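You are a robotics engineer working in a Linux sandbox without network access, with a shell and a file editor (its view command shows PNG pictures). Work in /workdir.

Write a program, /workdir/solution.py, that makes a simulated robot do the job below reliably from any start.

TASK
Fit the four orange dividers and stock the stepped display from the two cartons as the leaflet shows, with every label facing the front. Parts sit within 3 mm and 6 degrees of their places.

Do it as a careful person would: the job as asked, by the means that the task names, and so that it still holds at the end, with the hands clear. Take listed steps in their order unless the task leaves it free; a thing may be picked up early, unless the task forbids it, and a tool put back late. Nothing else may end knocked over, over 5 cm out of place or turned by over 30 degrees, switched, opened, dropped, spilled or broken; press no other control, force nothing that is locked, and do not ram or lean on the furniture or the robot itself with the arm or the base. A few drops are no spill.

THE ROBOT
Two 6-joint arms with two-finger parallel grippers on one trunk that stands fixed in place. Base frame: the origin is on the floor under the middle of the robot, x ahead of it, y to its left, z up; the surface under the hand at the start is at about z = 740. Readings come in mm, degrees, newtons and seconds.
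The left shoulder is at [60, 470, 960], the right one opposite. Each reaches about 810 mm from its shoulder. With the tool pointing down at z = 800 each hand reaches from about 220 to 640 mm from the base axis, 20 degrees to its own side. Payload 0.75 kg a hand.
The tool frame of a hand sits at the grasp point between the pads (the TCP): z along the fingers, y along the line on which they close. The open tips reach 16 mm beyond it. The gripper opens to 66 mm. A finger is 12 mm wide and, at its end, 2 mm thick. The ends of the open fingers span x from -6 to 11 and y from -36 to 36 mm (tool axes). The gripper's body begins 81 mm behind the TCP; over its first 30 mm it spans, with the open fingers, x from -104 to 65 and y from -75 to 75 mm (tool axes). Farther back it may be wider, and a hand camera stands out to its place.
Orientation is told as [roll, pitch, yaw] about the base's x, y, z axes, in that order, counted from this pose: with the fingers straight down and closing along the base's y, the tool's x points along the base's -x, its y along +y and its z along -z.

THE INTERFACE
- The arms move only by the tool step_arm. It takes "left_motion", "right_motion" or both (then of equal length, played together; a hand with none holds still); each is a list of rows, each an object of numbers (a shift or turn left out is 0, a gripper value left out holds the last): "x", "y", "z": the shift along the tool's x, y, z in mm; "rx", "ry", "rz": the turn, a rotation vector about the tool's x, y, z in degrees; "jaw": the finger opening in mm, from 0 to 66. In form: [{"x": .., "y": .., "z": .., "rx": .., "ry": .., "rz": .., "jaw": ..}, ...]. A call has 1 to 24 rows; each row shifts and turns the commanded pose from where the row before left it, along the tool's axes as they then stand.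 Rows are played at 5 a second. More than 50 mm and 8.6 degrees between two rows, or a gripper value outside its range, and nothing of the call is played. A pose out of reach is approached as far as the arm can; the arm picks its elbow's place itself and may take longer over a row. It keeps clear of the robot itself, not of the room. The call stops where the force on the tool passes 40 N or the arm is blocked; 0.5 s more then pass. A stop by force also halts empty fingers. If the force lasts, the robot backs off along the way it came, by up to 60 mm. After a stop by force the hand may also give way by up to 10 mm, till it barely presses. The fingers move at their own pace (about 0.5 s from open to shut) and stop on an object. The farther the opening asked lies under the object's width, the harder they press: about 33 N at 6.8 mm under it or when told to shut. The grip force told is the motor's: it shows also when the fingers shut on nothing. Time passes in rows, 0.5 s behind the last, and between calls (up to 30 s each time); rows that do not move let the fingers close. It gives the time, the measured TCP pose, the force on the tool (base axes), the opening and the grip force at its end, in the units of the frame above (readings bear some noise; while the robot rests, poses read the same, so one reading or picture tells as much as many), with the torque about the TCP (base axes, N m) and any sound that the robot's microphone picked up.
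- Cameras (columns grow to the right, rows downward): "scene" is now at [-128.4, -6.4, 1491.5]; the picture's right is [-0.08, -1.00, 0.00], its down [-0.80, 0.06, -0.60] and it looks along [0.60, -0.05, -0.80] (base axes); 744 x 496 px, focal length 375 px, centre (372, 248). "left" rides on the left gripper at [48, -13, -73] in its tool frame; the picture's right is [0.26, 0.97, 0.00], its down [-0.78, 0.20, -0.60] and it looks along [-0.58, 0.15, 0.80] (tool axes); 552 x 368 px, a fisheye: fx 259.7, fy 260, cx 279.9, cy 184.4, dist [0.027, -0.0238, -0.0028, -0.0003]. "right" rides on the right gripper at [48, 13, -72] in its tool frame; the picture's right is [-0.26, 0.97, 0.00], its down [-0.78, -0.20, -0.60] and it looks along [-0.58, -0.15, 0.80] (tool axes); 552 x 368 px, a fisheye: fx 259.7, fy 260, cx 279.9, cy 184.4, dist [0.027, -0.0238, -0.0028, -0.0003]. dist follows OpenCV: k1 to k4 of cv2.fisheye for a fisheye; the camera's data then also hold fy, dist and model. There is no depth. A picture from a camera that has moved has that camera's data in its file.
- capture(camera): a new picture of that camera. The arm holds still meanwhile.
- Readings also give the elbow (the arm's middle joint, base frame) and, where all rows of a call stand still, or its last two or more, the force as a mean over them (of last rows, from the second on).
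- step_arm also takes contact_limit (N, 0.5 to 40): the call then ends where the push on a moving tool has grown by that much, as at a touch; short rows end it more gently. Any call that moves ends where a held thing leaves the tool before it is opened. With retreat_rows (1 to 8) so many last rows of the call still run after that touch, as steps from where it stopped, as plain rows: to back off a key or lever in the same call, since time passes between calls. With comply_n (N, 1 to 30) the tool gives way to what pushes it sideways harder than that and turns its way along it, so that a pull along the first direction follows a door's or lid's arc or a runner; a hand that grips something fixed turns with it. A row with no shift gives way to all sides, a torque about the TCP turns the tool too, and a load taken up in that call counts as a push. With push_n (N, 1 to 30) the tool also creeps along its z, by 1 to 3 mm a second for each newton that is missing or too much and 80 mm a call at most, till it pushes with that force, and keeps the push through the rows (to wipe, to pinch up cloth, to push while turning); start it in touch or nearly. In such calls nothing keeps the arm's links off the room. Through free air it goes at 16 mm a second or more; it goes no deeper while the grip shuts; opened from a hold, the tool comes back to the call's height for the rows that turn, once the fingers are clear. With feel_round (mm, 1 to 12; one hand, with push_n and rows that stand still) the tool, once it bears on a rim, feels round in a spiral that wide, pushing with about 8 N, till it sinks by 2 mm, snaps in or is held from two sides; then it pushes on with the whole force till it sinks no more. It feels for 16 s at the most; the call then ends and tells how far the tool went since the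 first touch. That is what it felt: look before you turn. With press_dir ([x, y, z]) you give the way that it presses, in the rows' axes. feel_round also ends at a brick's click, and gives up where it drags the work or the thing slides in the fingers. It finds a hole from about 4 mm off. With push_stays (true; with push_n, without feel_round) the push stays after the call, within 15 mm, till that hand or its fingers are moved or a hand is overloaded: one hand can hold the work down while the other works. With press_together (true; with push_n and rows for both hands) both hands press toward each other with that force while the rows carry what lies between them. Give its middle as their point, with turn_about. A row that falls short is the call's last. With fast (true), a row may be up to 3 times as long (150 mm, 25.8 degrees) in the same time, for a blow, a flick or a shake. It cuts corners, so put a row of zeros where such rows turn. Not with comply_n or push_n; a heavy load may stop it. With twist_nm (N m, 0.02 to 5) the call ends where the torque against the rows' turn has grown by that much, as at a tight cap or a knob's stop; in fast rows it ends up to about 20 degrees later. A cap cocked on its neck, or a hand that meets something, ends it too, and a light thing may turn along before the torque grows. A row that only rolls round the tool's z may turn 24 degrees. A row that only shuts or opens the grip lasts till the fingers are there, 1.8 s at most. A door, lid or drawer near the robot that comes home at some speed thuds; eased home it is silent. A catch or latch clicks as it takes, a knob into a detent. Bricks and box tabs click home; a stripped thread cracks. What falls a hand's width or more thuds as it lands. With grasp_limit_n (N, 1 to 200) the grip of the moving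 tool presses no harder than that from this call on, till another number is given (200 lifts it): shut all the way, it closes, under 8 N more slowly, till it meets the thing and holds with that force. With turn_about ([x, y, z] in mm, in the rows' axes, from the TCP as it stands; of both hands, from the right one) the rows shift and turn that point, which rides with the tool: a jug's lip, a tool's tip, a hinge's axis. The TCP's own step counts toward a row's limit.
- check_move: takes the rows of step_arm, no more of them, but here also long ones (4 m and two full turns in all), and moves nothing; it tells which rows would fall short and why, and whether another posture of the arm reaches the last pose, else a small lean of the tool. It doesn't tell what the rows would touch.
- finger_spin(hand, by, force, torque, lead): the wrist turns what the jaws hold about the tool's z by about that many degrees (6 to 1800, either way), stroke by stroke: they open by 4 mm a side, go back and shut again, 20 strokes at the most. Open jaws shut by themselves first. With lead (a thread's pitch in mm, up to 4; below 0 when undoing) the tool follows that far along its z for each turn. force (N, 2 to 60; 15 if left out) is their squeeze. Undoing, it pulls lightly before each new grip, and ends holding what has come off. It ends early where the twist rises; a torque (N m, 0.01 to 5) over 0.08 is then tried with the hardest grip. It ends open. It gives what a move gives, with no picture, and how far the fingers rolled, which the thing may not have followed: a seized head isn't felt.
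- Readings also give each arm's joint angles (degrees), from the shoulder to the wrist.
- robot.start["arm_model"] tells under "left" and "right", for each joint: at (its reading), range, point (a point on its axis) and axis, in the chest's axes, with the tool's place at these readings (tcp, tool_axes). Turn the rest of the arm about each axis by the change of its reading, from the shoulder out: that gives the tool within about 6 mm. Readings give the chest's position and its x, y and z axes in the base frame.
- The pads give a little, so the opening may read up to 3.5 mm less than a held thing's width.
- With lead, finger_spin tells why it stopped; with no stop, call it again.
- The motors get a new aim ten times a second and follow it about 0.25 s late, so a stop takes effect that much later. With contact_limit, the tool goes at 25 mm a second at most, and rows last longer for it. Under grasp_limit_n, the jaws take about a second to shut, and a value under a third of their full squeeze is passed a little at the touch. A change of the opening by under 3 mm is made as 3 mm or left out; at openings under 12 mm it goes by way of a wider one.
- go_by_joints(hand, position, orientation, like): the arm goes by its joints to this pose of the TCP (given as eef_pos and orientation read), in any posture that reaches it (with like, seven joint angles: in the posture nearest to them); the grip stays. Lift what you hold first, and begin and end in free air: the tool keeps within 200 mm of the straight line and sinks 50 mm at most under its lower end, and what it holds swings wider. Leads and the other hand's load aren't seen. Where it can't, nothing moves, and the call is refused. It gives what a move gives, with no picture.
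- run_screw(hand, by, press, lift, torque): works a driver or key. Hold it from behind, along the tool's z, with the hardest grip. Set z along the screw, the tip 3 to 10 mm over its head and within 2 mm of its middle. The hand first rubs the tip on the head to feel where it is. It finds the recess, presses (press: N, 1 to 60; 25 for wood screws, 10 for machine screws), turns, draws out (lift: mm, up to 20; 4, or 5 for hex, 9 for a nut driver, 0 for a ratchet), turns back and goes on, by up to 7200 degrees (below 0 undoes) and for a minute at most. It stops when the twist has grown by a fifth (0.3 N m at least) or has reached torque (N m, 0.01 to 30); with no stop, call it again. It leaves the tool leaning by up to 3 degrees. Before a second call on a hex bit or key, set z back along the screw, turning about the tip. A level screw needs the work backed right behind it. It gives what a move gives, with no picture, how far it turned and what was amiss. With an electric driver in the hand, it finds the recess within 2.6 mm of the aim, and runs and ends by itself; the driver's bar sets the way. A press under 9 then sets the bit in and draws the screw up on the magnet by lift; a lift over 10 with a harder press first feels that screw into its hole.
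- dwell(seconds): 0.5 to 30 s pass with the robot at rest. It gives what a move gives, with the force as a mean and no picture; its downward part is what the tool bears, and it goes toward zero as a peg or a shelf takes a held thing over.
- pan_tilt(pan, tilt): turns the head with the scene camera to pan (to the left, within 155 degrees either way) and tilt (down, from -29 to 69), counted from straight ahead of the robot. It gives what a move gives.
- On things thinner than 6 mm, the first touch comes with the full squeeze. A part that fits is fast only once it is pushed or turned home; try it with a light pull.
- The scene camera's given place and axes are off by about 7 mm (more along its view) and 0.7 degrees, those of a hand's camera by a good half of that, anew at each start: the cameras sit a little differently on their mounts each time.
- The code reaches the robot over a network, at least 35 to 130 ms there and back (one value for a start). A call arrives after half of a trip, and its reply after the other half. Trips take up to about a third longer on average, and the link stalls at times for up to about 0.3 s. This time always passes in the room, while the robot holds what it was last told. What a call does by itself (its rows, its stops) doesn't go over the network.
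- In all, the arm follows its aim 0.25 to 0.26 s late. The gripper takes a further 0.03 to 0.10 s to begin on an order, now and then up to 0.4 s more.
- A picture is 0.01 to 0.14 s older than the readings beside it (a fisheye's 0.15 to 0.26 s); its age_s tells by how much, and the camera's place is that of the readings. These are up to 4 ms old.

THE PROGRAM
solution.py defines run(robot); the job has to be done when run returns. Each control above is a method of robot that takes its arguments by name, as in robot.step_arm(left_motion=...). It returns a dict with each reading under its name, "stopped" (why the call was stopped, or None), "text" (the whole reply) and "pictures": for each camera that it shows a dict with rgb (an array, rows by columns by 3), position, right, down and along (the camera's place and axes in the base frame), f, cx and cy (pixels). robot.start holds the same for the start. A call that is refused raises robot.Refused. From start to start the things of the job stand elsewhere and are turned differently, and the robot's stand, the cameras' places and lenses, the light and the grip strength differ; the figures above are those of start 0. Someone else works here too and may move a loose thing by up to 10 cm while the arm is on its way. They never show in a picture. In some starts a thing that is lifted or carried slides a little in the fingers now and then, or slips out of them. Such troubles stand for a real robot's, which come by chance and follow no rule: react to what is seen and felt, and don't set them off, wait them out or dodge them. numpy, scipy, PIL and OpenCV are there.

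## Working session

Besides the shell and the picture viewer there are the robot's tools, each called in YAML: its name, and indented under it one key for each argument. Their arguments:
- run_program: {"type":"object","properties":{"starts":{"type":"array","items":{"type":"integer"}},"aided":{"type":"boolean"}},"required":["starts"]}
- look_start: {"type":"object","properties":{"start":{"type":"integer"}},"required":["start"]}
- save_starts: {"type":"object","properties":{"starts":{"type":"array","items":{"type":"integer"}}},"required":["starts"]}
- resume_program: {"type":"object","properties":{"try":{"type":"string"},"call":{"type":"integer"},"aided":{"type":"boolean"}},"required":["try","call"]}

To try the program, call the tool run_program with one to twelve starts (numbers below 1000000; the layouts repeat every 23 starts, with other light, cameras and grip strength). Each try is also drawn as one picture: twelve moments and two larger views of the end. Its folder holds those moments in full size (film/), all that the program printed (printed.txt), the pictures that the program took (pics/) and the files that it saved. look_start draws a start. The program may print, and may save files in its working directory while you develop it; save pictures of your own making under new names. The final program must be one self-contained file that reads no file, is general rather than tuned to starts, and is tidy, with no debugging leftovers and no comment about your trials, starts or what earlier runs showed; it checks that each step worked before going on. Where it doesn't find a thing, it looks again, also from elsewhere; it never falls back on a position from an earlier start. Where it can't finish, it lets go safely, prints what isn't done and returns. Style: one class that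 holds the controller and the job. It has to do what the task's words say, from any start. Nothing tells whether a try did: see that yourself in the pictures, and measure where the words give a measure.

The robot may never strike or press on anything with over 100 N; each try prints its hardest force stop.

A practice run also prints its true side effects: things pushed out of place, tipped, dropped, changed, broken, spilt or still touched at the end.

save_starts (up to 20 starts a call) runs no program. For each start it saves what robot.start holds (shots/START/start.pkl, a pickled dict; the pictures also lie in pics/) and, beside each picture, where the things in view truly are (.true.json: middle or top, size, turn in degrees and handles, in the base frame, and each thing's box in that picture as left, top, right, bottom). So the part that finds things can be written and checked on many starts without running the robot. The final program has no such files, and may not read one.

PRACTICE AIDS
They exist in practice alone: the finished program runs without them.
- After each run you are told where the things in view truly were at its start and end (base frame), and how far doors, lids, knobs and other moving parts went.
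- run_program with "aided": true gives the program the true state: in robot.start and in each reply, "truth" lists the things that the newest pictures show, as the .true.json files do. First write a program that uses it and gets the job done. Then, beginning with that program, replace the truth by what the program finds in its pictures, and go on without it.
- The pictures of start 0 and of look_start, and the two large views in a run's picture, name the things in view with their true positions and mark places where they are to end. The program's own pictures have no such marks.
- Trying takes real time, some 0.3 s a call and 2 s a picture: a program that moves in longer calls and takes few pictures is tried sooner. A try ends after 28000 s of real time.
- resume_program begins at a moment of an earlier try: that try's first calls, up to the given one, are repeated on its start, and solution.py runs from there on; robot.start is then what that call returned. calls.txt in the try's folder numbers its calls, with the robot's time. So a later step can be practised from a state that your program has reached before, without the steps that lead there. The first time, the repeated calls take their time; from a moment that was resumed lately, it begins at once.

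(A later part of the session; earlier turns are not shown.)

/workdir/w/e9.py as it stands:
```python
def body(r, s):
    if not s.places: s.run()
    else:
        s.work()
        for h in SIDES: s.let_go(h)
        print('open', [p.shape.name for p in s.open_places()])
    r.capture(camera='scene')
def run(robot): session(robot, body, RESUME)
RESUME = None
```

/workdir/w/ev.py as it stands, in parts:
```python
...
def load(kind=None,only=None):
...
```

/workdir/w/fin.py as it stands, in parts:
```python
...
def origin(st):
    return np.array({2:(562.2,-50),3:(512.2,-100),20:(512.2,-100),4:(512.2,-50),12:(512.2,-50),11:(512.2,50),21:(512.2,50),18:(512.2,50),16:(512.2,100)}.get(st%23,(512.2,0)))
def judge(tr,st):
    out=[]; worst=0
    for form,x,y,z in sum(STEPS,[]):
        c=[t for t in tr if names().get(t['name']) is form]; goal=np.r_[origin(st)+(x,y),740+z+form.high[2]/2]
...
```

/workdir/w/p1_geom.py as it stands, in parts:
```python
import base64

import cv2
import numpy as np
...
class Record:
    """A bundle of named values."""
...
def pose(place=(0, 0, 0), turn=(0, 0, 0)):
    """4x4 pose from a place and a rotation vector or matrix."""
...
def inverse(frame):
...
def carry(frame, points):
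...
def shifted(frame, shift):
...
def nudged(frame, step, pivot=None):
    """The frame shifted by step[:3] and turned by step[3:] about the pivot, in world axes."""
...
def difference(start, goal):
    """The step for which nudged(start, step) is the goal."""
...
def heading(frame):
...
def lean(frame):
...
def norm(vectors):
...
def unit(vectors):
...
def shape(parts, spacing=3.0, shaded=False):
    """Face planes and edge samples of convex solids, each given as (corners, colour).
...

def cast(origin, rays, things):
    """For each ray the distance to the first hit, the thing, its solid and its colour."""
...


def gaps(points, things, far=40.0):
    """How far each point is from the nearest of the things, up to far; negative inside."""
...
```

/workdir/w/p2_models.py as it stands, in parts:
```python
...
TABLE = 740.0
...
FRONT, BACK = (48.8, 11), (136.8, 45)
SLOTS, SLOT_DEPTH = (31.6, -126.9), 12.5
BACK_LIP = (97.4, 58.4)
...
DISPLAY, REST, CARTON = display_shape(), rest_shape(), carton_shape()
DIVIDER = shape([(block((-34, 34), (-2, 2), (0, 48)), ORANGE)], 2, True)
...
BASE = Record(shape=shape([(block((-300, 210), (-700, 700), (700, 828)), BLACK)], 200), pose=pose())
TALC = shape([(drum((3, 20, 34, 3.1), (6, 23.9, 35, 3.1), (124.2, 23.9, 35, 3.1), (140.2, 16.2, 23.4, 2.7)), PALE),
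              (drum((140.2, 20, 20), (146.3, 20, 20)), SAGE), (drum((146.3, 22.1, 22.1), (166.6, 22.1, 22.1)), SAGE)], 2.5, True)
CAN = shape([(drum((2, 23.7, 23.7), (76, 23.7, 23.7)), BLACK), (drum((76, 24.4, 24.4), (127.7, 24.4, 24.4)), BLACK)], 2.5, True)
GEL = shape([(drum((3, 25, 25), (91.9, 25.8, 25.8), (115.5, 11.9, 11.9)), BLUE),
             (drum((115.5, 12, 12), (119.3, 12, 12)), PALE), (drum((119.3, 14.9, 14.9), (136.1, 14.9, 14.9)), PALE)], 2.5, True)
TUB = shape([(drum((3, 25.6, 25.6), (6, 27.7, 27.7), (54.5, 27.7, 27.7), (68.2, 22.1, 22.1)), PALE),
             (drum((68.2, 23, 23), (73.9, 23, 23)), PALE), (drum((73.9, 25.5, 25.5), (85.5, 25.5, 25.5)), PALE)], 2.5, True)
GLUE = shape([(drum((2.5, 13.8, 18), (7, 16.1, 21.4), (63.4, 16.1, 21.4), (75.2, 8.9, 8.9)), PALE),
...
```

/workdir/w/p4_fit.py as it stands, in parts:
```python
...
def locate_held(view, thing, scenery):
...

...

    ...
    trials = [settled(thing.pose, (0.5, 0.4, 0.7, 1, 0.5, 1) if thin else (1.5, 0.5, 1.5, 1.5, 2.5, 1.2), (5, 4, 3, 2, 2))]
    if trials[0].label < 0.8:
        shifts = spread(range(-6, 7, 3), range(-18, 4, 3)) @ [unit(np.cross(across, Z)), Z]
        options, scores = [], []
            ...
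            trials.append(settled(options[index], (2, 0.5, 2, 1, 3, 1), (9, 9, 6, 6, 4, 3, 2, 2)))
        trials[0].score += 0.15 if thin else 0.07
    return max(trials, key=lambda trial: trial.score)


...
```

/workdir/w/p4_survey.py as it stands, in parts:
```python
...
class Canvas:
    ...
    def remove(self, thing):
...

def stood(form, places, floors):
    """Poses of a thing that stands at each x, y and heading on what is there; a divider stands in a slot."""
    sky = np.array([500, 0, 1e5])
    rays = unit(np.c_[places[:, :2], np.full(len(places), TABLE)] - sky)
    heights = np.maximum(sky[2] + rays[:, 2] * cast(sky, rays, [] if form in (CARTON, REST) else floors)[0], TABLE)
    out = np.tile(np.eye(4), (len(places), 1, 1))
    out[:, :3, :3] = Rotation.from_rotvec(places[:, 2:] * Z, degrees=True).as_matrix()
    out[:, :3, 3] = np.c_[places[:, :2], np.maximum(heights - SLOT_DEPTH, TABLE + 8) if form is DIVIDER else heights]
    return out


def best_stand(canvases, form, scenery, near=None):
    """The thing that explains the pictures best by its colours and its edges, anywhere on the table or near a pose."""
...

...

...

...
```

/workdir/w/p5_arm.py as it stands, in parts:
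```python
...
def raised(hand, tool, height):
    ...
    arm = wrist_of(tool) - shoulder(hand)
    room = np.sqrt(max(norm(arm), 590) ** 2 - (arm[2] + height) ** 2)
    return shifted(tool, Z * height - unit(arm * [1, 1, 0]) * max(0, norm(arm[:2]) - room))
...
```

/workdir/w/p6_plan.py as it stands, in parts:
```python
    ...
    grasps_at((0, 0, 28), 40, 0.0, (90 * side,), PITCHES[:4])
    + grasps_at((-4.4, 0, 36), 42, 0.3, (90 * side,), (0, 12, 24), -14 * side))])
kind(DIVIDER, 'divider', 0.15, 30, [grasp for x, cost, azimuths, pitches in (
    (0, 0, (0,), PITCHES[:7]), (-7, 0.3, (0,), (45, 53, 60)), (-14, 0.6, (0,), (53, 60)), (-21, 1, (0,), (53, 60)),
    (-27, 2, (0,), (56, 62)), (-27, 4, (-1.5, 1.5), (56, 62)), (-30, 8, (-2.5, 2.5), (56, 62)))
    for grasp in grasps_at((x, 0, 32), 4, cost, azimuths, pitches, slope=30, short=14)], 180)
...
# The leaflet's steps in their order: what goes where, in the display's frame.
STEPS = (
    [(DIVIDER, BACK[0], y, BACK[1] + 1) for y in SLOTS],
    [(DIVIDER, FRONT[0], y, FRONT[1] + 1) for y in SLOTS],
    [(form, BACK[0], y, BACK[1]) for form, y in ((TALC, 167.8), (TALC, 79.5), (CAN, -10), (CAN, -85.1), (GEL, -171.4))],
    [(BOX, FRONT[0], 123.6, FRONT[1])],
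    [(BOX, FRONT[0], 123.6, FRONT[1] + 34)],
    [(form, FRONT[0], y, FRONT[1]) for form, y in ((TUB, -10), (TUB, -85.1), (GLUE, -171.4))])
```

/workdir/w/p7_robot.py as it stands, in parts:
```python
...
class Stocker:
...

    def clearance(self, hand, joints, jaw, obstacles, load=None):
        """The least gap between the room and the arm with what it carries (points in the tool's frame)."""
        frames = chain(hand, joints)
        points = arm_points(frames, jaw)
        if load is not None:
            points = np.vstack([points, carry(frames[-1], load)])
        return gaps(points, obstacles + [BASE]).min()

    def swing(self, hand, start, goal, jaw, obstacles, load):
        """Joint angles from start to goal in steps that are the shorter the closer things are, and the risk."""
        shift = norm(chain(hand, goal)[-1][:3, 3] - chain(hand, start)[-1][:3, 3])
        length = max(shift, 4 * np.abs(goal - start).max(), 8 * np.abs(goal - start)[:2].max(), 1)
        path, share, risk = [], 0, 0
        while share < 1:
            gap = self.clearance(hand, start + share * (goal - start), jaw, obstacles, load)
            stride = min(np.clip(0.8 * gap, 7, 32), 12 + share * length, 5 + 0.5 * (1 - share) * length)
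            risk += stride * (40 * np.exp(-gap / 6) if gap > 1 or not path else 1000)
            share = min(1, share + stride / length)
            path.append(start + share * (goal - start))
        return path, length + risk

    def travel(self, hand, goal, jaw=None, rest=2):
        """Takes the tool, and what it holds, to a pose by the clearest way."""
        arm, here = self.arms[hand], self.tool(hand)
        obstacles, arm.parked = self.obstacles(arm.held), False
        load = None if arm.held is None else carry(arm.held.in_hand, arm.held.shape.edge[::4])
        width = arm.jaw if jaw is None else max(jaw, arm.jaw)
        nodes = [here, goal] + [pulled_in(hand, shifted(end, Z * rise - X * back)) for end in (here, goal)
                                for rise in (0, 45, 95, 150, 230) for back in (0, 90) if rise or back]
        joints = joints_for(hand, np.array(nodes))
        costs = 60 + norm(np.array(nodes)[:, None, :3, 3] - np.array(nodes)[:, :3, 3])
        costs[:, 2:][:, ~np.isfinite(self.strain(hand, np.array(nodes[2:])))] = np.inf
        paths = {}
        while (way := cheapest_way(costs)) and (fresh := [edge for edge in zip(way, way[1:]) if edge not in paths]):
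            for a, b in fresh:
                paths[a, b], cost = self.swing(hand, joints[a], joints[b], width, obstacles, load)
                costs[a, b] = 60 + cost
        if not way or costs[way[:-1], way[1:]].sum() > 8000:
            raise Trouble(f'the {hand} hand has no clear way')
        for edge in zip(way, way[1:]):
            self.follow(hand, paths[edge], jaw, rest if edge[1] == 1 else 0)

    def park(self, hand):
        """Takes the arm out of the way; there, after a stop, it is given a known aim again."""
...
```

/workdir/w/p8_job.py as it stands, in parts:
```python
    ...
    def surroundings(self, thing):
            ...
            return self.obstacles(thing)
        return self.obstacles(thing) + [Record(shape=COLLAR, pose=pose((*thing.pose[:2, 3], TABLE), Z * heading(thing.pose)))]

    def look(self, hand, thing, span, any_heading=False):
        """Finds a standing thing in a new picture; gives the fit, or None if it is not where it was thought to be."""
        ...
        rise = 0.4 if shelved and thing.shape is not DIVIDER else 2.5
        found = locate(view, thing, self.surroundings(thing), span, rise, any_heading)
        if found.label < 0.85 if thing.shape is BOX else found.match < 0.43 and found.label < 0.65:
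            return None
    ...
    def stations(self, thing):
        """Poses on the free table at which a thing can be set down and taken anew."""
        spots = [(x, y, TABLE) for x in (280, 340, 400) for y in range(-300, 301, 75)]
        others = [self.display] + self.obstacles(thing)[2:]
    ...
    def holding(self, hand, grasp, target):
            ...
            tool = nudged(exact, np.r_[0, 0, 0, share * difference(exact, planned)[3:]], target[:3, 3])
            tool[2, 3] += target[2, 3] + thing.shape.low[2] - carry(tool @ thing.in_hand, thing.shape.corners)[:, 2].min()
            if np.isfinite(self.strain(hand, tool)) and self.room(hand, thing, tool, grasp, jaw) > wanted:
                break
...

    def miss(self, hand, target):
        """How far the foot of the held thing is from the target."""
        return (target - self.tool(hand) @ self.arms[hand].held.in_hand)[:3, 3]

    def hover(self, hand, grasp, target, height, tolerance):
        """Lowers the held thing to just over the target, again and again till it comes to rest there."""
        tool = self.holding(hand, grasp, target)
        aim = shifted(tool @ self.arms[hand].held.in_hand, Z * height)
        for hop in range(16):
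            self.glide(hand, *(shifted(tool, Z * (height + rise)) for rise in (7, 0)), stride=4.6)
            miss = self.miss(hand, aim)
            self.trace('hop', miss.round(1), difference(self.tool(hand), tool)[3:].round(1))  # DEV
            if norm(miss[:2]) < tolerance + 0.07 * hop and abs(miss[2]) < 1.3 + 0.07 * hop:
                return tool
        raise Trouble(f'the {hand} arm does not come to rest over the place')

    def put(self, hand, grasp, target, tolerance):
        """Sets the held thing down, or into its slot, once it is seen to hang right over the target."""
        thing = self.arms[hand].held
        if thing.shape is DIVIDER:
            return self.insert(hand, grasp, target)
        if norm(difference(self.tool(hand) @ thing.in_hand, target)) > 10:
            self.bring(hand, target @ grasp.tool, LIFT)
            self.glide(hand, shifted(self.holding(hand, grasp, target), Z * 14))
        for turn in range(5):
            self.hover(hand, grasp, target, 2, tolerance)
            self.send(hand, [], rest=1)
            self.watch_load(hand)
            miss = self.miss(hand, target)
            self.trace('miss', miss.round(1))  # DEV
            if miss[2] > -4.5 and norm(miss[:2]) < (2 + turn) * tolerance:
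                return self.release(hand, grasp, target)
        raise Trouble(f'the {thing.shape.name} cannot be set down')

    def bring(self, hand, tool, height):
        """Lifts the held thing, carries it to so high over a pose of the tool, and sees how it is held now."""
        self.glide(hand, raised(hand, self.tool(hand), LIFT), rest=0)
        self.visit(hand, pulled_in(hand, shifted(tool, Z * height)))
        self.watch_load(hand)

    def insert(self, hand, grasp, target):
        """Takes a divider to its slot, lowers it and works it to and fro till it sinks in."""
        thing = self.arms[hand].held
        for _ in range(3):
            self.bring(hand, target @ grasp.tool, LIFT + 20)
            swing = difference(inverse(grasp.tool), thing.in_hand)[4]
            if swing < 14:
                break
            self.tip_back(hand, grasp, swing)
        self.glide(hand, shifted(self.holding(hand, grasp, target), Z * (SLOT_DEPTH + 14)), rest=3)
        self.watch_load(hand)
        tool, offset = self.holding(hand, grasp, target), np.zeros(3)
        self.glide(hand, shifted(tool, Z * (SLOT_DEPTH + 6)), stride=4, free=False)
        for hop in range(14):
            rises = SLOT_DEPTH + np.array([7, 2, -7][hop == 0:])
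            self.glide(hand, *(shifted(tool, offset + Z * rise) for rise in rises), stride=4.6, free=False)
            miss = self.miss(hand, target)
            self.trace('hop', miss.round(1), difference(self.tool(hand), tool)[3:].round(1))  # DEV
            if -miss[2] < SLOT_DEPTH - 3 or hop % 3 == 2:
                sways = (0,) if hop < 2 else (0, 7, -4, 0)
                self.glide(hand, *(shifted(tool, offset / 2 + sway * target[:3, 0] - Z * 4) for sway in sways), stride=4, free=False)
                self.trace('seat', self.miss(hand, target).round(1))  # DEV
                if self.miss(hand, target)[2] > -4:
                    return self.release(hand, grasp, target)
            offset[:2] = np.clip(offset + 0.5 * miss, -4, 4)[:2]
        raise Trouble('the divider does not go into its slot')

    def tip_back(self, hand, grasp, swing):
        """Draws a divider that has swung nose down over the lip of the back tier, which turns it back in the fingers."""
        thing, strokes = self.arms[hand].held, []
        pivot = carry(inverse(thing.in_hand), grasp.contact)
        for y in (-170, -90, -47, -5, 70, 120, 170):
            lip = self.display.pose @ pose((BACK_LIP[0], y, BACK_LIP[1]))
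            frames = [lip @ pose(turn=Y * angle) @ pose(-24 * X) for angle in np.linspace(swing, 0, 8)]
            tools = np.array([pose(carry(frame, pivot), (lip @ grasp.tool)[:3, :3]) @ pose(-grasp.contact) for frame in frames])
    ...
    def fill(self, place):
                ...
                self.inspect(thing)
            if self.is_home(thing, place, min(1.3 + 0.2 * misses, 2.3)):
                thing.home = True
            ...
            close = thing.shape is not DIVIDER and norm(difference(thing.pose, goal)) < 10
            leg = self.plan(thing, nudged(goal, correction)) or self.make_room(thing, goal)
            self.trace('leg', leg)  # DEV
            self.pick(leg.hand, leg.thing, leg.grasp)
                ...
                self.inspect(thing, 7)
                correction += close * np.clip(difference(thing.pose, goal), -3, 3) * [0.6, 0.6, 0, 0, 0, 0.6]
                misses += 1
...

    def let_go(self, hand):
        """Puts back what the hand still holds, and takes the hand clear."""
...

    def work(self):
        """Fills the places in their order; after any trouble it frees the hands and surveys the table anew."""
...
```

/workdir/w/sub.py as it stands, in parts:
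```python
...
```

```bash
cd /workdir/w; mkdir -p bak20; cp p[1-8]_*.py rec.py bak20/; cat > t.py <<'E'
from sub import *
f='p7_robot.py'
cut(f,'    def clearance(','    def park(','''    def clearance(self, hand, joints, jaw, obstacles, load=None):
        """The least gap between the room and the arm with the thing that it carries."""
        frames = chain(hand, joints)
        points = arm_points(frames, jaw)
        if load is not None:
            points = np.vstack([points, carry(frames[-1] @ load.in_hand, load.shape.edge[::4])])
        return gaps(points, obstacles + [BASE]).min()

    def swing(self, hand, start, goal, gap_at, least):
        """Joint angles from start to goal in steps that are the shorter the closer things are, and the risk."""
        shift = norm(chain(hand, goal)[-1][:3, 3] - chain(hand, start)[-1][:3, 3])
        length = max(shift, 4 * np.abs(goal - start).max(), 8 * np.abs(goal - start)[:2].max(), 1)
        path, share, risk = [], 0, 0
        while share < 1:
            gap = gap_at(start + share * (goal - start))
            stride = min(np.clip(0.8 * gap, 7, 32), 12 + share * length, 5 + 0.5 * (1 - share) * length)
            risk += stride * (40 * np.exp(-max(gap, -3) / 6) if gap > least else 1000)
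            share = min(1, share + stride / length)
            path.append(start + share * (goal - start))
        return path, length + risk

    def travel(self, hand, goal, jaw=None, rest=2):
        """Takes the tool, and what it holds, to a pose by the clearest way."""
        arm, here = self.arms[hand], self.tool(hand)
        gap_at = partial(self.clearance, hand, jaw=max(jaw or 0, arm.jaw), obstacles=self.obstacles(arm.held), load=arm.held)
        steps = [Z * rise - X * back for rise in (0, 45, 95, 150, 230) for back in (0, 90) if rise or back]
        nodes = [here, goal]
        for end in (here, goal):
            cramped = gap_at(joints_for(hand, end)) < 8
            nodes += [pulled_in(hand, shifted(end, step)) for step in steps + cramped * [(-25, 0, 25), (0, 25, 25), (0, -25, 25)]]
        joints = joints_for(hand, np.array(nodes))
        least = min(3, gap_at(joints[0]), gap_at(joints[1])) - 2
        costs = 60 + norm(np.array(nodes)[:, None, :3, 3] - np.array(nodes)[:, :3, 3])
        costs[:, 2:][:, ~np.isfinite(self.strain(hand, np.array(nodes[2:])))] = np.inf
        paths = {}
        while (way := cheapest_way(costs)) and (fresh := [edge for edge in zip(way, way[1:]) if edge not in paths]):
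            for a, b in fresh:
                paths[a, b], cost = self.swing(hand, joints[a], joints[b], gap_at, least)
                costs[a, b] = 60 + cost
        if not way or costs[way[:-1], way[1:]].sum() > 8000:
            raise Trouble(f'the {hand} hand has no clear way')
        arm.parked = False
        for edge in zip(way, way[1:]):
            self.follow(hand, paths[edge], jaw, rest if edge[1] == 1 else 0)

''')
sub('p1_geom.py','import base64\n','import base64\nfrom functools import partial\n')
f='p8_job.py'
cut(f,'    def bring(','    def tip_back(','''    def bring(self, hand, tool, height):
        """Lifts the held thing as far as there is room, carries it to so high over a pose of the tool, and looks at it."""
        arm, here = self.arms[hand], self.tool(hand)
        rest = arm.held.origin[2, 3] + LIFT - (here @ arm.held.in_hand)[2, 3]
        if rest > 10:
            stages = [raised(hand, here, rest * share) for share in (1 / 3, 2 / 3, 1)]
            room = [min(self.clearance(hand, joints_for(hand, stage), arm.jaw, self.obstacles(arm.held), arm.held), 4)
                    for stage in stages]
            self.glide(hand, stages[np.argmax(room + np.arange(3))], rest=0)
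        self.visit(hand, pulled_in(hand, shifted(tool, Z * height)))
        self.watch_load(hand)

    def insert(self, hand, grasp, target):
        """Takes a divider to its slot, lowers it and works it to and fro till it sinks in."""
        thing = self.arms[hand].held
        for _ in range(3):
            self.bring(hand, target @ grasp.tool, LIFT + 20)
            swing = difference(inverse(grasp.tool), thing.in_hand)[4]
            if swing < 14:
                break
            self.tip_back(hand, grasp, swing)
        self.glide(hand, shifted(self.holding(hand, grasp, target), Z * (SLOT_DEPTH + 14)), rest=3)
        self.watch_load(hand)
        tool, offset = self.holding(hand, grasp, target), np.zeros(3)
        self.glide(hand, shifted(tool, Z * (SLOT_DEPTH + 6)), stride=4, free=False)
        for hop in range(14):
            rises = SLOT_DEPTH + np.array([7, 2, -7][hop == 0:])
            self.glide(hand, *(shifted(tool, offset + Z * rise) for rise in rises), stride=4.6, free=False)
            miss = self.miss(hand, target)
            self.trace('hop', miss.round(1), difference(self.tool(hand), tool)[3:].round(1))  # DEV
            if -miss[2] < SLOT_DEPTH - 3 or hop % 3 == 2:
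                sways = (0,) if hop < 2 else (0, 4, -5, 0)
                self.glide(hand, *(shifted(tool, offset / 2 + sway * target[:3, 0] - Z * 4) for sway in sways),
                           stride=4, rest=3, free=False)
                self.trace('seat', self.miss(hand, target).round(1))  # DEV
                if self.miss(hand, target)[2] > -4:
                    self.watch_load(hand)
                    return self.shove(hand, grasp, self.settled(thing))
            offset[:2] = np.clip(offset + 0.5 * miss, -4, 4)[:2]
        raise Trouble('the divider does not go into its slot')

    def settled(self, thing):
        """A divider's pose moved along its slot toward the lower end, if the other end rests on the slot's rim."""
        slope = thing.pose[2, 0]
        return shifted(thing.pose, -7 * np.sign(slope) * (abs(slope) > 0.06) * self.display.pose[:3, 0])

    def shove(self, hand, grasp, target):
        """Slides the held divider along its slot to the target, and lets it drop in."""
        tool = target @ inverse(self.arms[hand].held.in_hand)
        if norm(difference(self.tool(hand), tool)) > 3:
            self.glide(hand, tool, stride=3, free=False)
        self.release(hand, grasp, target)

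''')
sub(f,'''        if thing.shape is DIVIDER:
            return self.insert(hand, grasp, target)
''','''        if thing.shape is DIVIDER:
            return (self.shove if lean(target) > 3.5 else self.insert)(hand, grasp, target)
''')
sub(f,'''            self.hover(hand, grasp, target, 2, tolerance)
''','''            self.hover(hand, grasp, target, 1.2, tolerance)
''')
sub(f,'if miss[2] > -4.5 and','if miss[2] > -2.8 - 0.5 * turn - tolerance / 4 and')
sub(f,"abs(miss[2]) < 1.3 + 0.07 * hop","abs(miss[2]) < 1.1 + tolerance / 8 + 0.07 * hop")
E
python3 t.py
```

```text
(no output)
```

```bash
cd /workdir/w; export OMP_NUM_THREADS=1 OPENBLAS_NUM_THREADS=1; cat > t.py <<'E'
from sub import *
f='p8_job.py'
sub(f,'''    def look(self, hand''','''    def stances(self, thing):
        """The poses in which to look for a thing; a divider may rest on the rim of its slot with one end or both."""
        for place in self.places:
            slot = self.display.pose @ place.pose
            if thing.shape is place.shape is DIVIDER and norm(slot[:3, 3] - thing.pose[:3, 3]) < 25:
                return [slot @ pose((x, 0, z), Y * turn) for x, z, turn in ((0, 0, 0), (3, 6, -11), (-3, 6, 11), (0, 12, 0))]
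        return [thing.pose]

    def look(self, hand''')
sub(f,'''        found = locate(view, thing, self.surroundings(thing), span, rise, any_heading)
''','''        found = max((locate(view, Record(shape=thing.shape, pose=stance), self.surroundings(thing), span, rise, any_heading)
                     for stance in self.stances(thing)), key=lambda trial: trial.match)
''')
sub(f,"pose((*thing.pose[:2, 3], TABLE), Z * heading(thing.pose))","pose((*thing.pose[:2, 3], self.display.pose[2, 3]), Z * heading(thing.pose))")
sub(f,"spots = [(x, y, TABLE) for x","spots = [(x, y, self.display.pose[2, 3]) for x")
sub(f,'''        if thing.shape is DIVIDER:
            return (self.shove if lean(target) > 3.5 else self.insert)(hand, grasp, target)
        if norm(difference(self.tool(hand) @ thing.in_hand, target)) > 10:
''','''        far = norm(difference(self.tool(hand) @ thing.in_hand, target)) > 10
        if thing.shape is DIVIDER:
            return (self.insert if far or lean(target) < 3 else self.shove)(hand, grasp, target)
        if far:
''')
sub(f,'''            leg = self.plan(thing, nudged(goal, correction)) or self.make_room(thing, goal)
''','''            caught = thing.shape is DIVIDER and abs(thing.pose[2, 0]) > 0.06 and norm(difference(thing.pose, goal)[:3]) < 15
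            leg = (caught and misses < 3 and self.plan(thing, self.settled(thing))
                   or self.plan(thing, nudged(goal, correction)) or self.make_room(thing, goal))
''')
f='p4_survey.py'
cut(f,'def stood(','def best_stand(','''def stood(form, places, floors):
    """Poses of a thing that stands at each x, y and heading on what is there; a divider stands in a slot."""
    sky, table = np.array([500, 0, 1e5]), floors[0].pose[2, 3]
    rays = unit(np.c_[places[:, :2], np.full(len(places), table)] - sky)
    heights = np.maximum(sky[2] + rays[:, 2] * cast(sky, rays, [] if form in (CARTON, REST) else floors)[0], table)
    out = np.tile(np.eye(4), (len(places), 1, 1))
    out[:, :3, :3] = Rotation.from_rotvec(places[:, 2:] * Z, degrees=True).as_matrix()
    out[:, :3, 3] = np.c_[places[:, :2], np.maximum(heights - SLOT_DEPTH, table + 7) if form is DIVIDER else heights]
    return out


''')
sub('p2_models.py','(31.6, -126.9), 12.5','(31.6, -126.9), 13.3')
f='p6_plan.py'
cut(f,'STEPS = (',None,'''STEPS = (
    [(DIVIDER, BACK[0], y, BACK[1]) for y in SLOTS],
    [(DIVIDER, FRONT[0], y, FRONT[1]) for y in SLOTS],
    [(form, 136.1, y, BACK[1]) for form, y in ((TALC, 167.6), (TALC, 79.3), (CAN, -10.1), (CAN, -85.2), (GEL, -171.7))],
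    [(BOX, 48.5, 123.3, FRONT[1])],
    [(BOX, 48.5, 123.3, FRONT[1] + 33.3)],
    [(form, 48.5, y, FRONT[1]) for form, y in ((TUB, -10), (TUB, -85.1), (GLUE, -171.1))])
''')
sub(f,"(-27, 2, (0,), (56, 62)), (-27, 4,","(-27, 2, (0,), (56, 62)), (-27, 9, (0,), (45, 50, 72)), (-27, 4,")
sub(f,"+ grasps_at((-4.4, 0, 36), 42, 0.3, (90 * side,), (0, 12, 24), -14 * side))])","+ grasps_at((-4.4, 0, 36), 42, 0.3, (90 * side,), (0, 12), -14 * side)\n    + grasps_at((-4.4, 0, 36), 42, 1.5, (90 * side,), (24,), -14 * side))])")
f='p4_fit.py'
sub(f,'''    if trials[0].label < 0.8:
''','''    if thing.shape is BOX:
        squaring = np.degrees(np.cross(thing.pose[:3, 0], across)) * np.sign(thing.pose[:3, 0] @ across)
        trials += [settled(nudged(thing.pose, np.r_[0, 0, 0, share * squaring], grip), (1.5, 2, 2, 4, 2.5, 2), (7, 5, 4, 3, 2, 2))
                   for share in (0.3, 0.8)]
    if max(trial.label for trial in trials) < 0.8:
''')
sub(f,'''        trials[0].score += 0.15 if thin else 0.07
''','''    trials[0].score += 0.15 if thin else 0.05
''')
sub('fin.py',"for form,x,y,z in sum(STEPS,[]):","for form,x,y,z in TRUE:")
sub('fin.py',"def judge(","TRUE=[(DIVIDER,x,y,z) for x,z in((136.8,46),(48.8,12)) for y in SLOTS]+[(f,136.8,y,46) for f,y in((TALC,167.8),(TALC,79.5),(CAN,-10),(CAN,-85.1),(GEL,-171.4))]+[(BOX,48.8,123.6,12),(BOX,48.8,123.6,45)]+[(f,48.8,y,12) for f,y in((TUB,-10),(TUB,-85.1),(GLUE,-171.4))]\ndef judge(")
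E
python3 t.py; cat mkset.py evh.py; ls set | head -30
```

```text
# collects the looks of runs into set/<run>.pkl : state, picture, truth
from dev import *
os.makedirs('set',exist_ok=True)
for run in sys.argv[1:]:
    L=runlog(run); b=L.get('base',0); out=[]
    for k in L['looks']:
        rep=L['log'][k['n']-b][2]; cam,p=L['log'][k['n']-b][1]['camera'],None
        st=loads_(k['state']); st['sightings']=[]
        out.append(dict(run=run,n=k['n'],kind=k['kind'],hand=k['hand'],index=k['index'],args=k['args'],state=dumps(st),pic=rep['pictures'][cam],truth=rep.get('truth')))
    pickle.dump(out,open('set/%s.pkl'%run,'wb')); print(run,len(out))
# sequential replay of held pictures: evh.py names [verbose]
from ev import *
def seqs(only):
    out=[]
    for k in load('held',only):
        if k['args'][0]: out.append([k])
        elif out and out[-1][0]['index']==k['index'] and out[-1][0]['run']==k['run']: out[-1].append(k)
    return out
def go(seq,drawn=None):
    keep=None; res=[]; ims=[]
    for k in seq:
        s=Stocker.__new__(Stocker); vars(s).update(loads_(k['state'])); p=dict(k['pic']); p['rgb']=cv2.imdecode(p['rgb'],1)
        s.robot=Record(capture=lambda camera:{'pictures':{camera:p}}); t=s.things[k['index']]; got=Record(found=Record(match=0,label=0)); a=dev.locate_held
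        if not hasattr(t.grasp,'contact'): t.grasp.contact=14*Z if t.shape is DIVIDER else carry(inverse(t.grasp.tool),t.grasp.spot)
        if keep: t.portrait,t.camera,t.in_hand=keep
        else: t.portrait=None
        def g(view,*x): got.view=view; got.found=a(view,*x); return got.found
        dev.locate_held=g; t0=time.time(); s.watch_load(k['hand']); dev.locate_held=a
        moved=difference(keep[2],t.in_hand) if keep else np.zeros(6); keep=t.portrait,t.camera,t.in_hand
        P=t.pose; mid=carry(P,Z*t.shape.high[2]/2); c=[x for x in k['truth'] or [] if names().get(x['name']) is t.shape]
        if not c: continue
        x=min(c,key=lambda x:norm(x['centre']-mid)); start=int(k['run'].split('start')[1]); shelf=bool(s.on_display(t))
        if shelf: D=pose((512.2,Y0[start],740))@inverse(s.display.pose); P=D@P; mid=carry(D,mid)
        res.append(dict(start=start,n=k['n'],name=t.shape.name,first=k is seq[0],shelf=shelf,m=got.found.match,l=got.found.label,lean=lean(P),tilt=x['tilt'],dt=time.time()-t0,moved=moved,
            err=np.r_[x['centre']-mid,wrapped(x['yaw']+90-heading(P),180 if t.shape is CAN else t.shape.period)]))
        if drawn and (start,k['n']) in drawn[0] and k is not seq[0]:
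            from see import draw
            ims.append(draw(s,t,got,240/drawn[1],drawn[1],'%d %d m%.2f l%.2f'%(start,k['n'],got.found.match,got.found.label)))
    return ims if drawn else res
if __name__=='__main__':
    if sys.argv[1]=='draw':
        want=eval(sys.argv[2]); ims=[i for q in seqs(None) if any((int(k['run'].split('start')[1]),k['n']) in want for k in q) for i in go(q,(want,int(sys.argv[3])))]; save('a.png',grid(ims,min(3,len(ims)))); sys.exit()
    with mp.Pool(2) as P: R=[Record(**r) for q in P.map(go,seqs(sys.argv[1].split(',') if sys.argv[1]!='all' else None),2) for r in q]
    for name in sorted({r.name for r in R}):
        G=[r for r in R if r.name==name and r.shelf and not r.first]; bad=[r for r in G if abs(r.lean-r.tilt)>1.5 or norm(r.err[:2])>1.9 or abs(r.err[3])>3]
        good=[r for r in G if r not in bad]; E=np.array([r.err for r in good])
        print('%-10s n %3d bad %2d mean %s sd %s m10/50 %s l10/50 %s t %.1f'%(name,len(G),len(bad),E.mean(0).round(1),E.std(0).round(2),np.percentile([r.m for r in good],[10,50]),np.percentile([r.l for r in good],[10,50]),np.mean([r.dt for r in G])))
        for r in bad[:int(sys.argv[2])]: print('      (%d,%d) m%.2f l%.2f %s lean %.1f/%d moved %s'%(r.start,r.n,r.m,r.l,r.err.round(1),r.lean,r.tilt,r.moved.round(1)))
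017_start16.pkl
017_start22.pkl
017_start3.pkl
017_start7.pkl
```

```bash
cd /workdir/w; export OMP_NUM_THREADS=1 OPENBLAS_NUM_THREADS=1; grep -n "def stances\|def shove\|def settled" p8_job.py; grep -n "squaring" p4_fit.py | head -3; grep -n "Y0" ev.py | head -3; python3 mkset.py 020_start24 020_start27 020_start32 020_start43
```

```text
14:    def stances(self, thing):
272:    def settled(self, thing):
277:    def shove(self, hand, grasp, target):
215:        squaring = np.degrees(np.cross(thing.pose[:3, 0], across)) * np.sign(thing.pose[:3, 0] @ across)
216:        trials += [settled(nudged(thing.pose, np.r_[0, 0, 0, share * squaring], grip), (1.5, 2, 2, 4, 2.5, 2), (7, 5, 4, 3, 2, 2))
4:Y0={3:-100,7:0,16:100,22:0}
19:        if r.shelf: D=pose((512.2,Y0[start],740))@inverse(s.display.pose); P=D@P; mid=carry(D,mid)
020_start24 123
020_start27 130
020_start32 141
020_start43 141
```

```bash
cd /workdir/w; export OMP_NUM_THREADS=1 OPENBLAS_NUM_THREADS=1; sed -i 's/^Y0=.*/Y0={3:-100,7:0,16:100,22:0,24:0,27:-50,32:0,43:-100}/' ev.py; timeout 550 python3 evh.py toothpaste 12
```

```text
toothpaste n  72 bad 34 mean [0.2 0.9 2.  0. ] sd [0.5  0.7  0.62 0.24] m10/50 [0.58 0.7 ] l10/50 [0.75 0.96] t 0.9
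      (16,491) m0.62 l0.99 [ 1.1 -1.7  2.7 -0. ] lean 0.4/0 moved [ 0.3 -0.1  0.4  0.   0.1  0. ]
      (16,497) m0.64 l0.99 [ 0.9 -2.2  2.7 -0.5] lean 0.4/0 moved [0.1 0.1 0.1 0.  0.  0. ]
      (16,534) m0.76 l0.99 [ 0.5  2.2  1.8 -0. ] lean 1.1/1 moved [ 0.   0.2 -0.  -0.2 -0.   0. ]
      (22,574) m0.70 l0.98 [ 1.  -1.1  1.2 -0. ] lean 1.3/3 moved [ 0.6 -0.6  0.7  1.7  0.  -0.1]
      (22,580) m0.71 l0.98 [ 1.1 -1.5  2.1 -0.3] lean 0.6/2 moved [-0.3  0.   0.6  0.3 -0.   0. ]
      (22,596) m0.79 l0.99 [0.3 2.  2.4 0.1] lean 2.8/3 moved [-0.1  1.   1.  -1.9 -0.   0.1]
      (22,606) m0.81 l0.99 [ 0.1  2.   2.  -0. ] lean 1.2/2 moved [ 0.  -0.2 -0.1 -0.3  0.1 -0. ]
      (22,622) m0.78 l0.98 [0.5 2.  1.9 0.3] lean 2.3/3 moved [-0.2  0.8  0.9 -2.8 -0.3  0.2]
      (22,650) m0.70 l0.90 [ 0.8  1.7  1.4 -0.2] lean 2.9/5 moved [ 0.5  1.2  0.9 -2.6  0.3  0.5]
      (22,656) m0.74 l0.90 [0.2 2.2 1.8 0.2] lean 4.8/5 moved [-0.4  0.3  0.3 -0.5 -0.2  0.2]
      (3,907) m0.70 l0.95 [2.1 0.3 3.  0.5] lean 1.1/0 moved [ 0.1  0.3 -0.  -0.1  0.2 -0.1]
      (3,915) m0.70 l0.95 [2.8 0.8 3.2 0. ] lean 1.4/0 moved [-0.  -0.5 -0.   0.1 -0.   0. ]
```

```bash
cd /workdir/w; export OMP_NUM_THREADS=1 OPENBLAS_NUM_THREADS=1; timeout 550 python3 evh.py toothpaste 40 | tail -22; python3 evh.py draw "[(43,450),(43,458),(43,472),(27,547),(32,478),(43,394)]" 184
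```

```text
      (3,930) m0.68 l0.97 [3.3 1.5 2.4 0.4] lean 1.8/1 moved [-0.   0.2  0.1 -0.1 -0.1  0.1]
      (3,946) m0.67 l0.98 [2.4 1.3 2.4 0. ] lean 1.5/0 moved [-0.  -0.  -0.1 -0.   0.   0.1]
      (3,960) m0.67 l0.97 [ 2.9  0.7  3.1 -0.2] lean 2.1/1 moved [-0.1  0.2  0.2 -0.3 -0.3  0.2]
      (3,969) m0.67 l0.98 [2.8 0.8 3.4 0.1] lean 1.4/0 moved [ 0.  -0.2 -0.1  0.   0.  -0. ]
      (3,1013) m0.69 l0.94 [ 2.2  1.4  3.  -0.1] lean 1.2/0 moved [-0.2 -0.8 -0.2 -0.  -0.   0.1]
      (3,1036) m0.64 l0.98 [ 1.6  1.   2.4 -0.1] lean 1.6/0 moved [-0.3 -0.4 -0.2  0.3 -0.8  0. ]
      (7,674) m0.59 l0.98 [ 0.7  2.7  2.8 -0.4] lean 0.8/0 moved [-0.1 -0.7  0.3 -0.1  0.   0. ]
      (7,680) m0.63 l0.98 [ 0.3  2.8  3.  -0.3] lean 0.5/0 moved [ 0.  -0.1  0.1  0.1  0.1  0. ]
      (7,734) m0.79 l0.99 [0.7 1.8 1.8 0.2] lean 0.4/1 moved [ 0.1 -0.3  0.1 -0.1 -0.2  0. ]
      (24,436) m0.65 l0.99 [ 1.5 -1.7  2.1  0.1] lean 0.1/0 moved [ 0.1  0.7 -0.4  0.   0.3 -0. ]
      (24,445) m0.65 l0.99 [ 2.4 -2.1  2.3  0.1] lean 0.5/1 moved [-0.   0.  -0.   0.1 -0.  -0. ]
      (24,461) m0.75 l0.99 [0.8 0.5 1.1 0.3] lean 0.5/2 moved [-0.3  0.1 -0.  -0.2 -0.4  0.1]
      (27,537) m0.59 l0.91 [ 1.5 -0.3  1.2 -0.1] lean 2.8/6 moved [ 1.   1.5  1.1 -2.4  0.2  0.9]
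      (32,421) m0.70 l0.98 [ 2.2 -2.3  2.5 -0.3] lean 0.5/1 moved [ 0.4 -0.3  0.2  0.1  0.2  0. ]
      (32,433) m0.69 l0.98 [ 2.1 -1.2  2.8 -0.6] lean 0.7/0 moved [0.4 0.2 0.2 0.3 0.7 0. ]
      (43,386) m0.34 l0.85 [-1.1  1.6  2.1  0.7] lean 12.7/9 moved [  0.5   6.3   4.5 -10.1  -1.5   5.3]
      (43,394) m0.64 l0.82 [-1.6  1.6  3.5  0.4] lean 12.2/9 moved [-0.4  0.1  1.3 -0.8 -2.   0.5]
      (43,412) m0.56 l0.99 [ 1.6  0.1  3.3 -1.6] lean 0.3/6 moved [ 0.1  0.2  0.3 -0.4 -0.3  0.4]
      (43,450) m0.52 l0.75 [ 0.   2.   1.8 -0.3] lean 10.1/9 moved [ 1.   5.2  2.  -8.8 -0.4  5.5]
      (43,458) m0.59 l0.81 [-1.3  1.9  2.6 -0.1] lean 12.2/9 moved [-0.8  1.9  1.9 -2.6 -2.4  1.4]
      (43,493) m0.65 l0.88 [-2.6  1.5  3.3 -1.1] lean 12.1/7 moved [  0.1   6.8   0.7 -10.   -0.7   4.4]
      (43,506) m0.71 l0.89 [-2.6  1.6  3.2 -1.4] lean 12.1/5 moved [-0.4  0.9  0.1 -1.2 -0.6  0.6]
```

View /workdir/w/a.png

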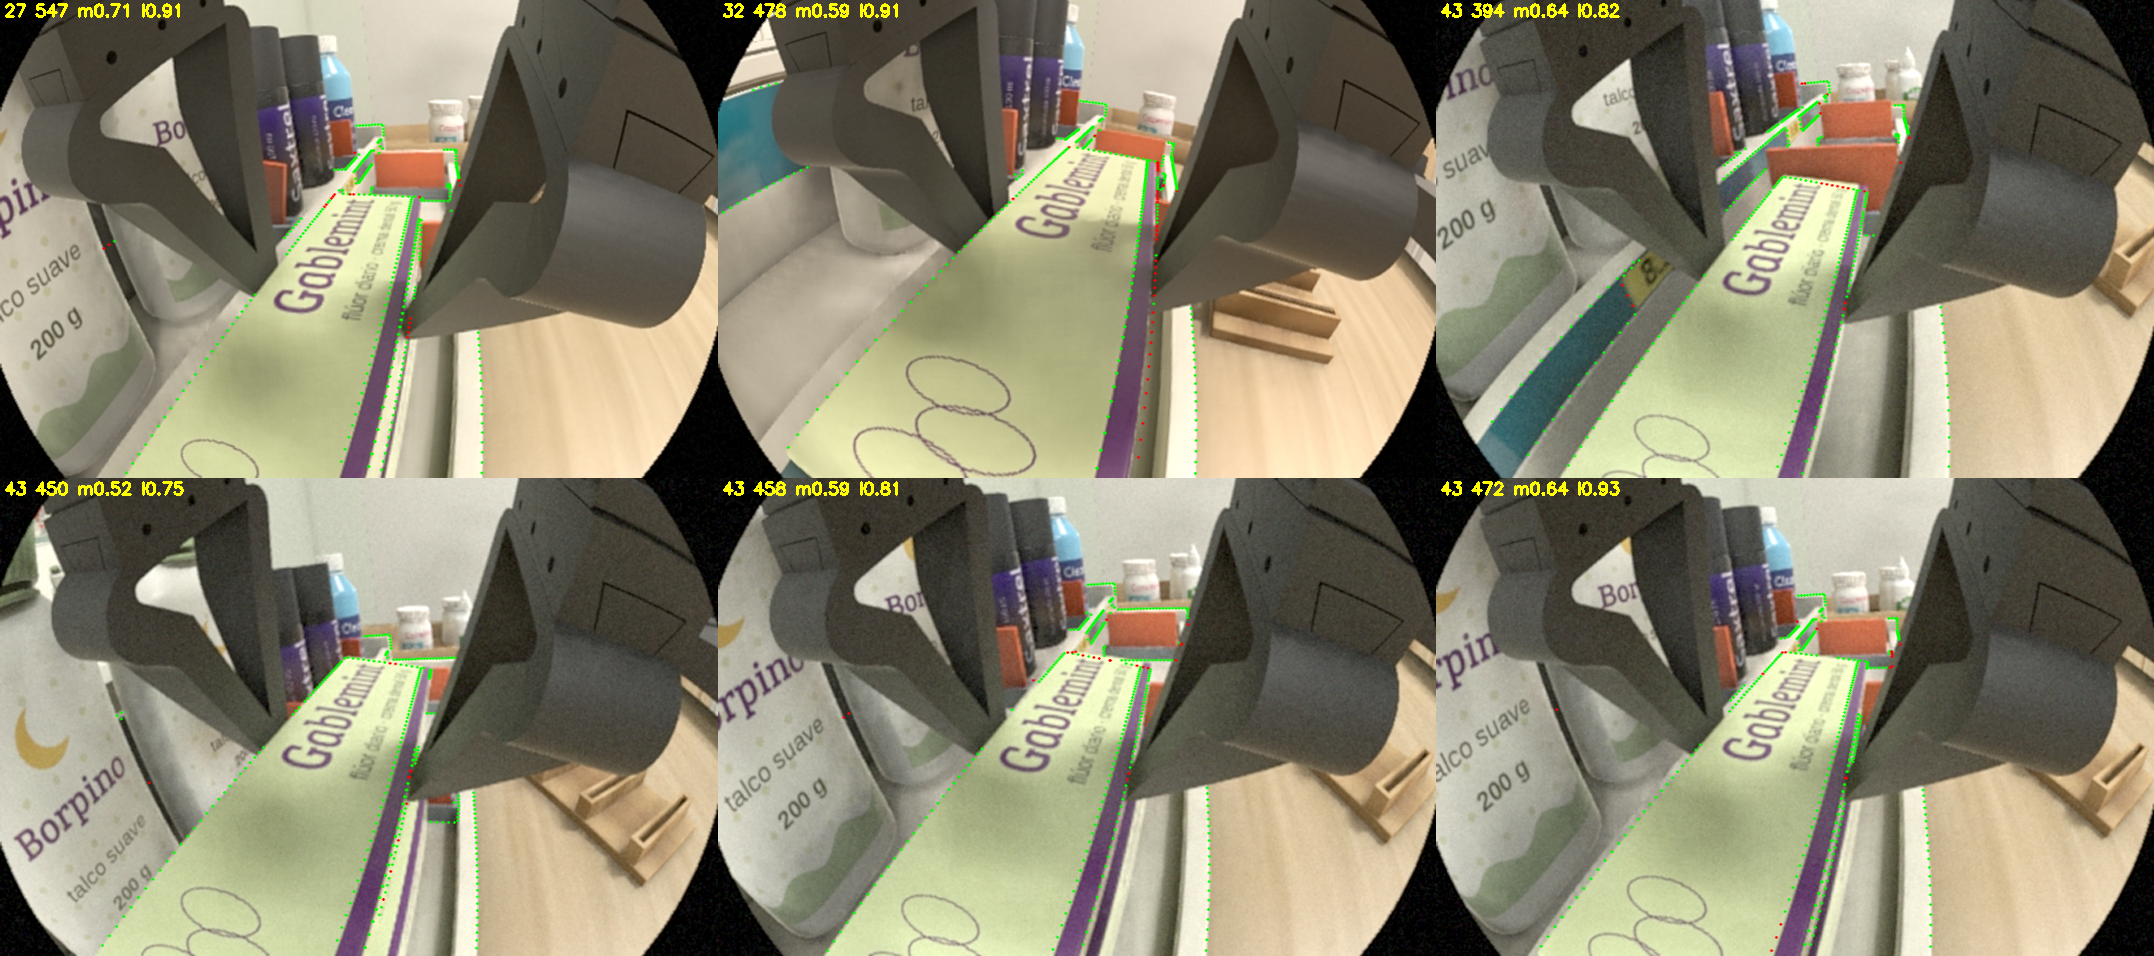

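```bash
cd /workdir/w; export OMP_NUM_THREADS=1 OPENBLAS_NUM_THREADS=1; cat > t.py <<'E'
from sub import *
f='p8_job.py'
sub(f,'''            tool[2, 3] += target[2, 3] + thing.shape.low[2] - carry(tool @ thing.in_hand, thing.shape.corners)[:, 2].min()
''','''            tool[2, 3] += target[2, 3] - foot(thing.shape, tool @ thing.in_hand)[2]
''')
cut(f,'    def miss(','    def bring(','''    def miss(self, hand, target):
        """How far the foot of the held thing is from the target."""
        thing = self.arms[hand].held
        return target[:3, 3] - foot(thing.shape, self.tool(hand) @ thing.in_hand)

    def put(self, hand, grasp, target, tolerance):
        """Lowers the held thing again and again, till it is seen to hang just over the target; there it lets go."""
        thing = self.arms[hand].held
        far = norm(difference(self.tool(hand) @ thing.in_hand, target)) > 10
        if thing.shape is DIVIDER:
            return (self.insert if far or lean(target) < 3 else self.shove)(hand, grasp, target)
        if far:
            self.bring(hand, target @ grasp.tool, LIFT)
            self.glide(hand, shifted(self.holding(hand, grasp, target), Z * 14))
        over = shifted(target, Z * 1.2)
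        tool = self.holding(hand, grasp, over)

        def within(slack):
            miss = self.miss(hand, over)
            self.trace('hop', miss.round(1), difference(self.tool(hand), tool)[3:].round(1))  # DEV
            return norm(miss[:2]) < tolerance + slack and abs(miss[2]) < 1.1 + tolerance / 8 + slack

        for hop in range(30):
            self.glide(hand, shifted(tool, Z * 7), tool, stride=4.6)
            if within(0.06 * hop) or hop % 4 == 3:
                self.send(hand, [], rest=1)
                self.watch_load(hand)
                if within(0.06 * hop + 0.4):
                    return self.release(hand, grasp, target)
                tool = self.holding(hand, grasp, over)
        raise Trouble(f'the {thing.shape.name} cannot be set down')

''')
sub(f,'* [0.6, 0.6, 0, 0, 0, 0.6]','* [0.4, 0.4, 0, 0, 0, 0.4]')
sub(f,'min(1.3 + 0.2 * misses, 2.3)','min(1.2 + 0.2 * misses, 2.3)')
cut(f,'    def let_go(','    def work(','''    def grips(self, hand):
        """Whether the thing that the hand took is still between its fingers."""
        arm = self.arms[hand]
        return arm.held and arm.jaw > (0.6 * arm.held.grasp.width if arm.held.shape is not DIVIDER else 1.2)

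    def let_go(self, hand):
        """Puts what the hand still holds back, or else on the table, and takes the hand clear."""
        arm = self.arms[hand]
        thing = arm.held
        for attempt in range(4):
            if self.grips(hand):
                spare = sorted(self.stations(thing), key=lambda spot: self.strain(hand, spot @ thing.grasp.tool))
                with suppress(Trouble):
                    self.glide(hand, raised(hand, self.tool(hand), 25), free=False)
                    self.put(hand, thing.grasp, spare[0] if spare and attempt else thing.origin, 6)
        if self.grips(hand):
            with suppress(Trouble):
                self.send(hand, [shifted(arm.aim, -Z * depth) for depth in range(10, 250, 10)], contact_limit=8)
        if not arm.parked:
            if arm.held:
                self.things.remove(thing)
            here, arm.held = self.tool(hand), None
            self.send(hand, [], min(max(arm.jaw + 12, 30), OPEN), rest=3)
            if self.clearance(hand, self.joints(hand), arm.jaw, self.obstacles()) < 40:
                with suppress(Trouble):
                    self.glide(hand, raised(hand, here @ pose(-20 * Z), 30), free=False)
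        self.park(hand)

''')
sub('p1_geom.py','from functools import partial\n','from contextlib import suppress\nfrom functools import partial\n')
sub('p1_geom.py','def cast(','''def foot(form, frame):
    """Where a shape would stand if it were let go at this pose: under its origin, at the height of its lowest corner."""
    return np.r_[frame[:2, 3], carry(frame, form.corners)[:, 2].min() - form.low[2]]


def cast(''')
f='p5_arm.py'
sub(f,'room = np.sqrt(max(norm(arm), 590) ** 2 - (arm[2] + height) ** 2)','room = np.sqrt(max(max(norm(arm), 590) ** 2 - (arm[2] + height) ** 2, 1))')
E
python3 t.py; ./mk.sh rec.py e9.py; timeout 570 python3 dry.py "(1,2,3,9,16,20)"
```

```text
1881 ../solution.py
1 [513.  -0.] 17 div:l60/-26(3.1) div:r35/-8(0.6) div:l35/-8(0.8) div:r24/-5(0.2) can:r45/88>(9.0) can:r53/116(1.7) tal:l45/161(1.1) gel:r24/133>(2.2) can:r45/116(1.1) tal:l35/161(0.3) gel:r35/78(0.4) too:l14/36(2.4) too:l12/28>(3.5) too:l18/36(0.7) tub:r35/84(0.4) tub:r24/85(0.2) glu:r24/96(0.1) 8s
2 [566. -53.] 17 DIV-FAIL div:r45/-9(1.0) div:r53/-32(4.4) div:r24/-5(0.2) tal:l72/158(2.8) can:r24/116>(3.7) can:r60/116(2.0) tal:l53/160(1.0) can:r24/116>(2.5) can:r45/88(0.8) gel:r35/78(0.5) too:l24/28>(6.1) too:l28/36(4.1) too:l12/28>(5.4) too:l28/36(2.9) tub:r35/84(0.5) tub:r24/85(0.2) glu:r24/96(0.2) 8s
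3 [509. -84.] 17 div:r53/-11(2.5) div:r24/-5(0.5) div:r24/-5(1.0) div:r12/-2(0.5) tal:l60/160(1.6) tal:l45/161(0.6) can:r35/116(2.1) can:r24/116(0.4) gel:r24/133(0.3) too:l18/36(3.6) too:l0/28>(3.6) too:l18/36(1.2) tub:r24/85(0.2) tub:r24/85(0.2) glu:r24/96(0.2) 5s
9 [513.   1.] 17 div:l60/-26(3.0) div:r35/-8(0.6) div:l35/-8(0.7) div:r24/-5(0.2) can:r24/116>(3.2) can:r53/116(1.5) tal:l45/161(0.9) can:r35/88(0.6) tal:l60/164(3.5) gel:r35/78(0.5) too:l14/36(2.4) too:l14/36(3.2) tub:r35/84(0.5) tub:r24/85(0.2) glu:r24/96(0.2) 8s
16 [514. 100.] 17 div:r60/-33(4.1) div:l35/-8(0.6) div:r35/-8(1.1) div:l24/-5(0.2) can:r24/116>(3.1) can:l53/116(1.4) gel:r45/78(0.9) can:r24/116>(2.3) can:l35/88(0.6) tal:l35/161(0.4) tal:l35/161(0.5) too:l14/36(1.9) too:l18/36(3.0) tub:r35/84(0.5) glu:r24/96(0.2) tub:r24/85>(1.8) tub:l24/85(0.1) 5s
20 [523. -93.] 17 div:r53/-18(3.2) div:r24/-5(0.5) div:r24/-5(1.1) div:r12/-2(0.4) tal:l24/162>(3.0) tal:r60/160(1.4) tal:l45/161(0.8) can:r24/116>(2.3) can:r35/88(0.6) can:r35/116(0.7) gel:r24/133(0.4) too:l12/28>(5.3) too:l28/36(3.2) too:l12/28>(4.7) too:l28/36(2.3) tub:r24/85(0.2) tub:r24/85(0.2) glu:r24/96(0.2) 6s
```

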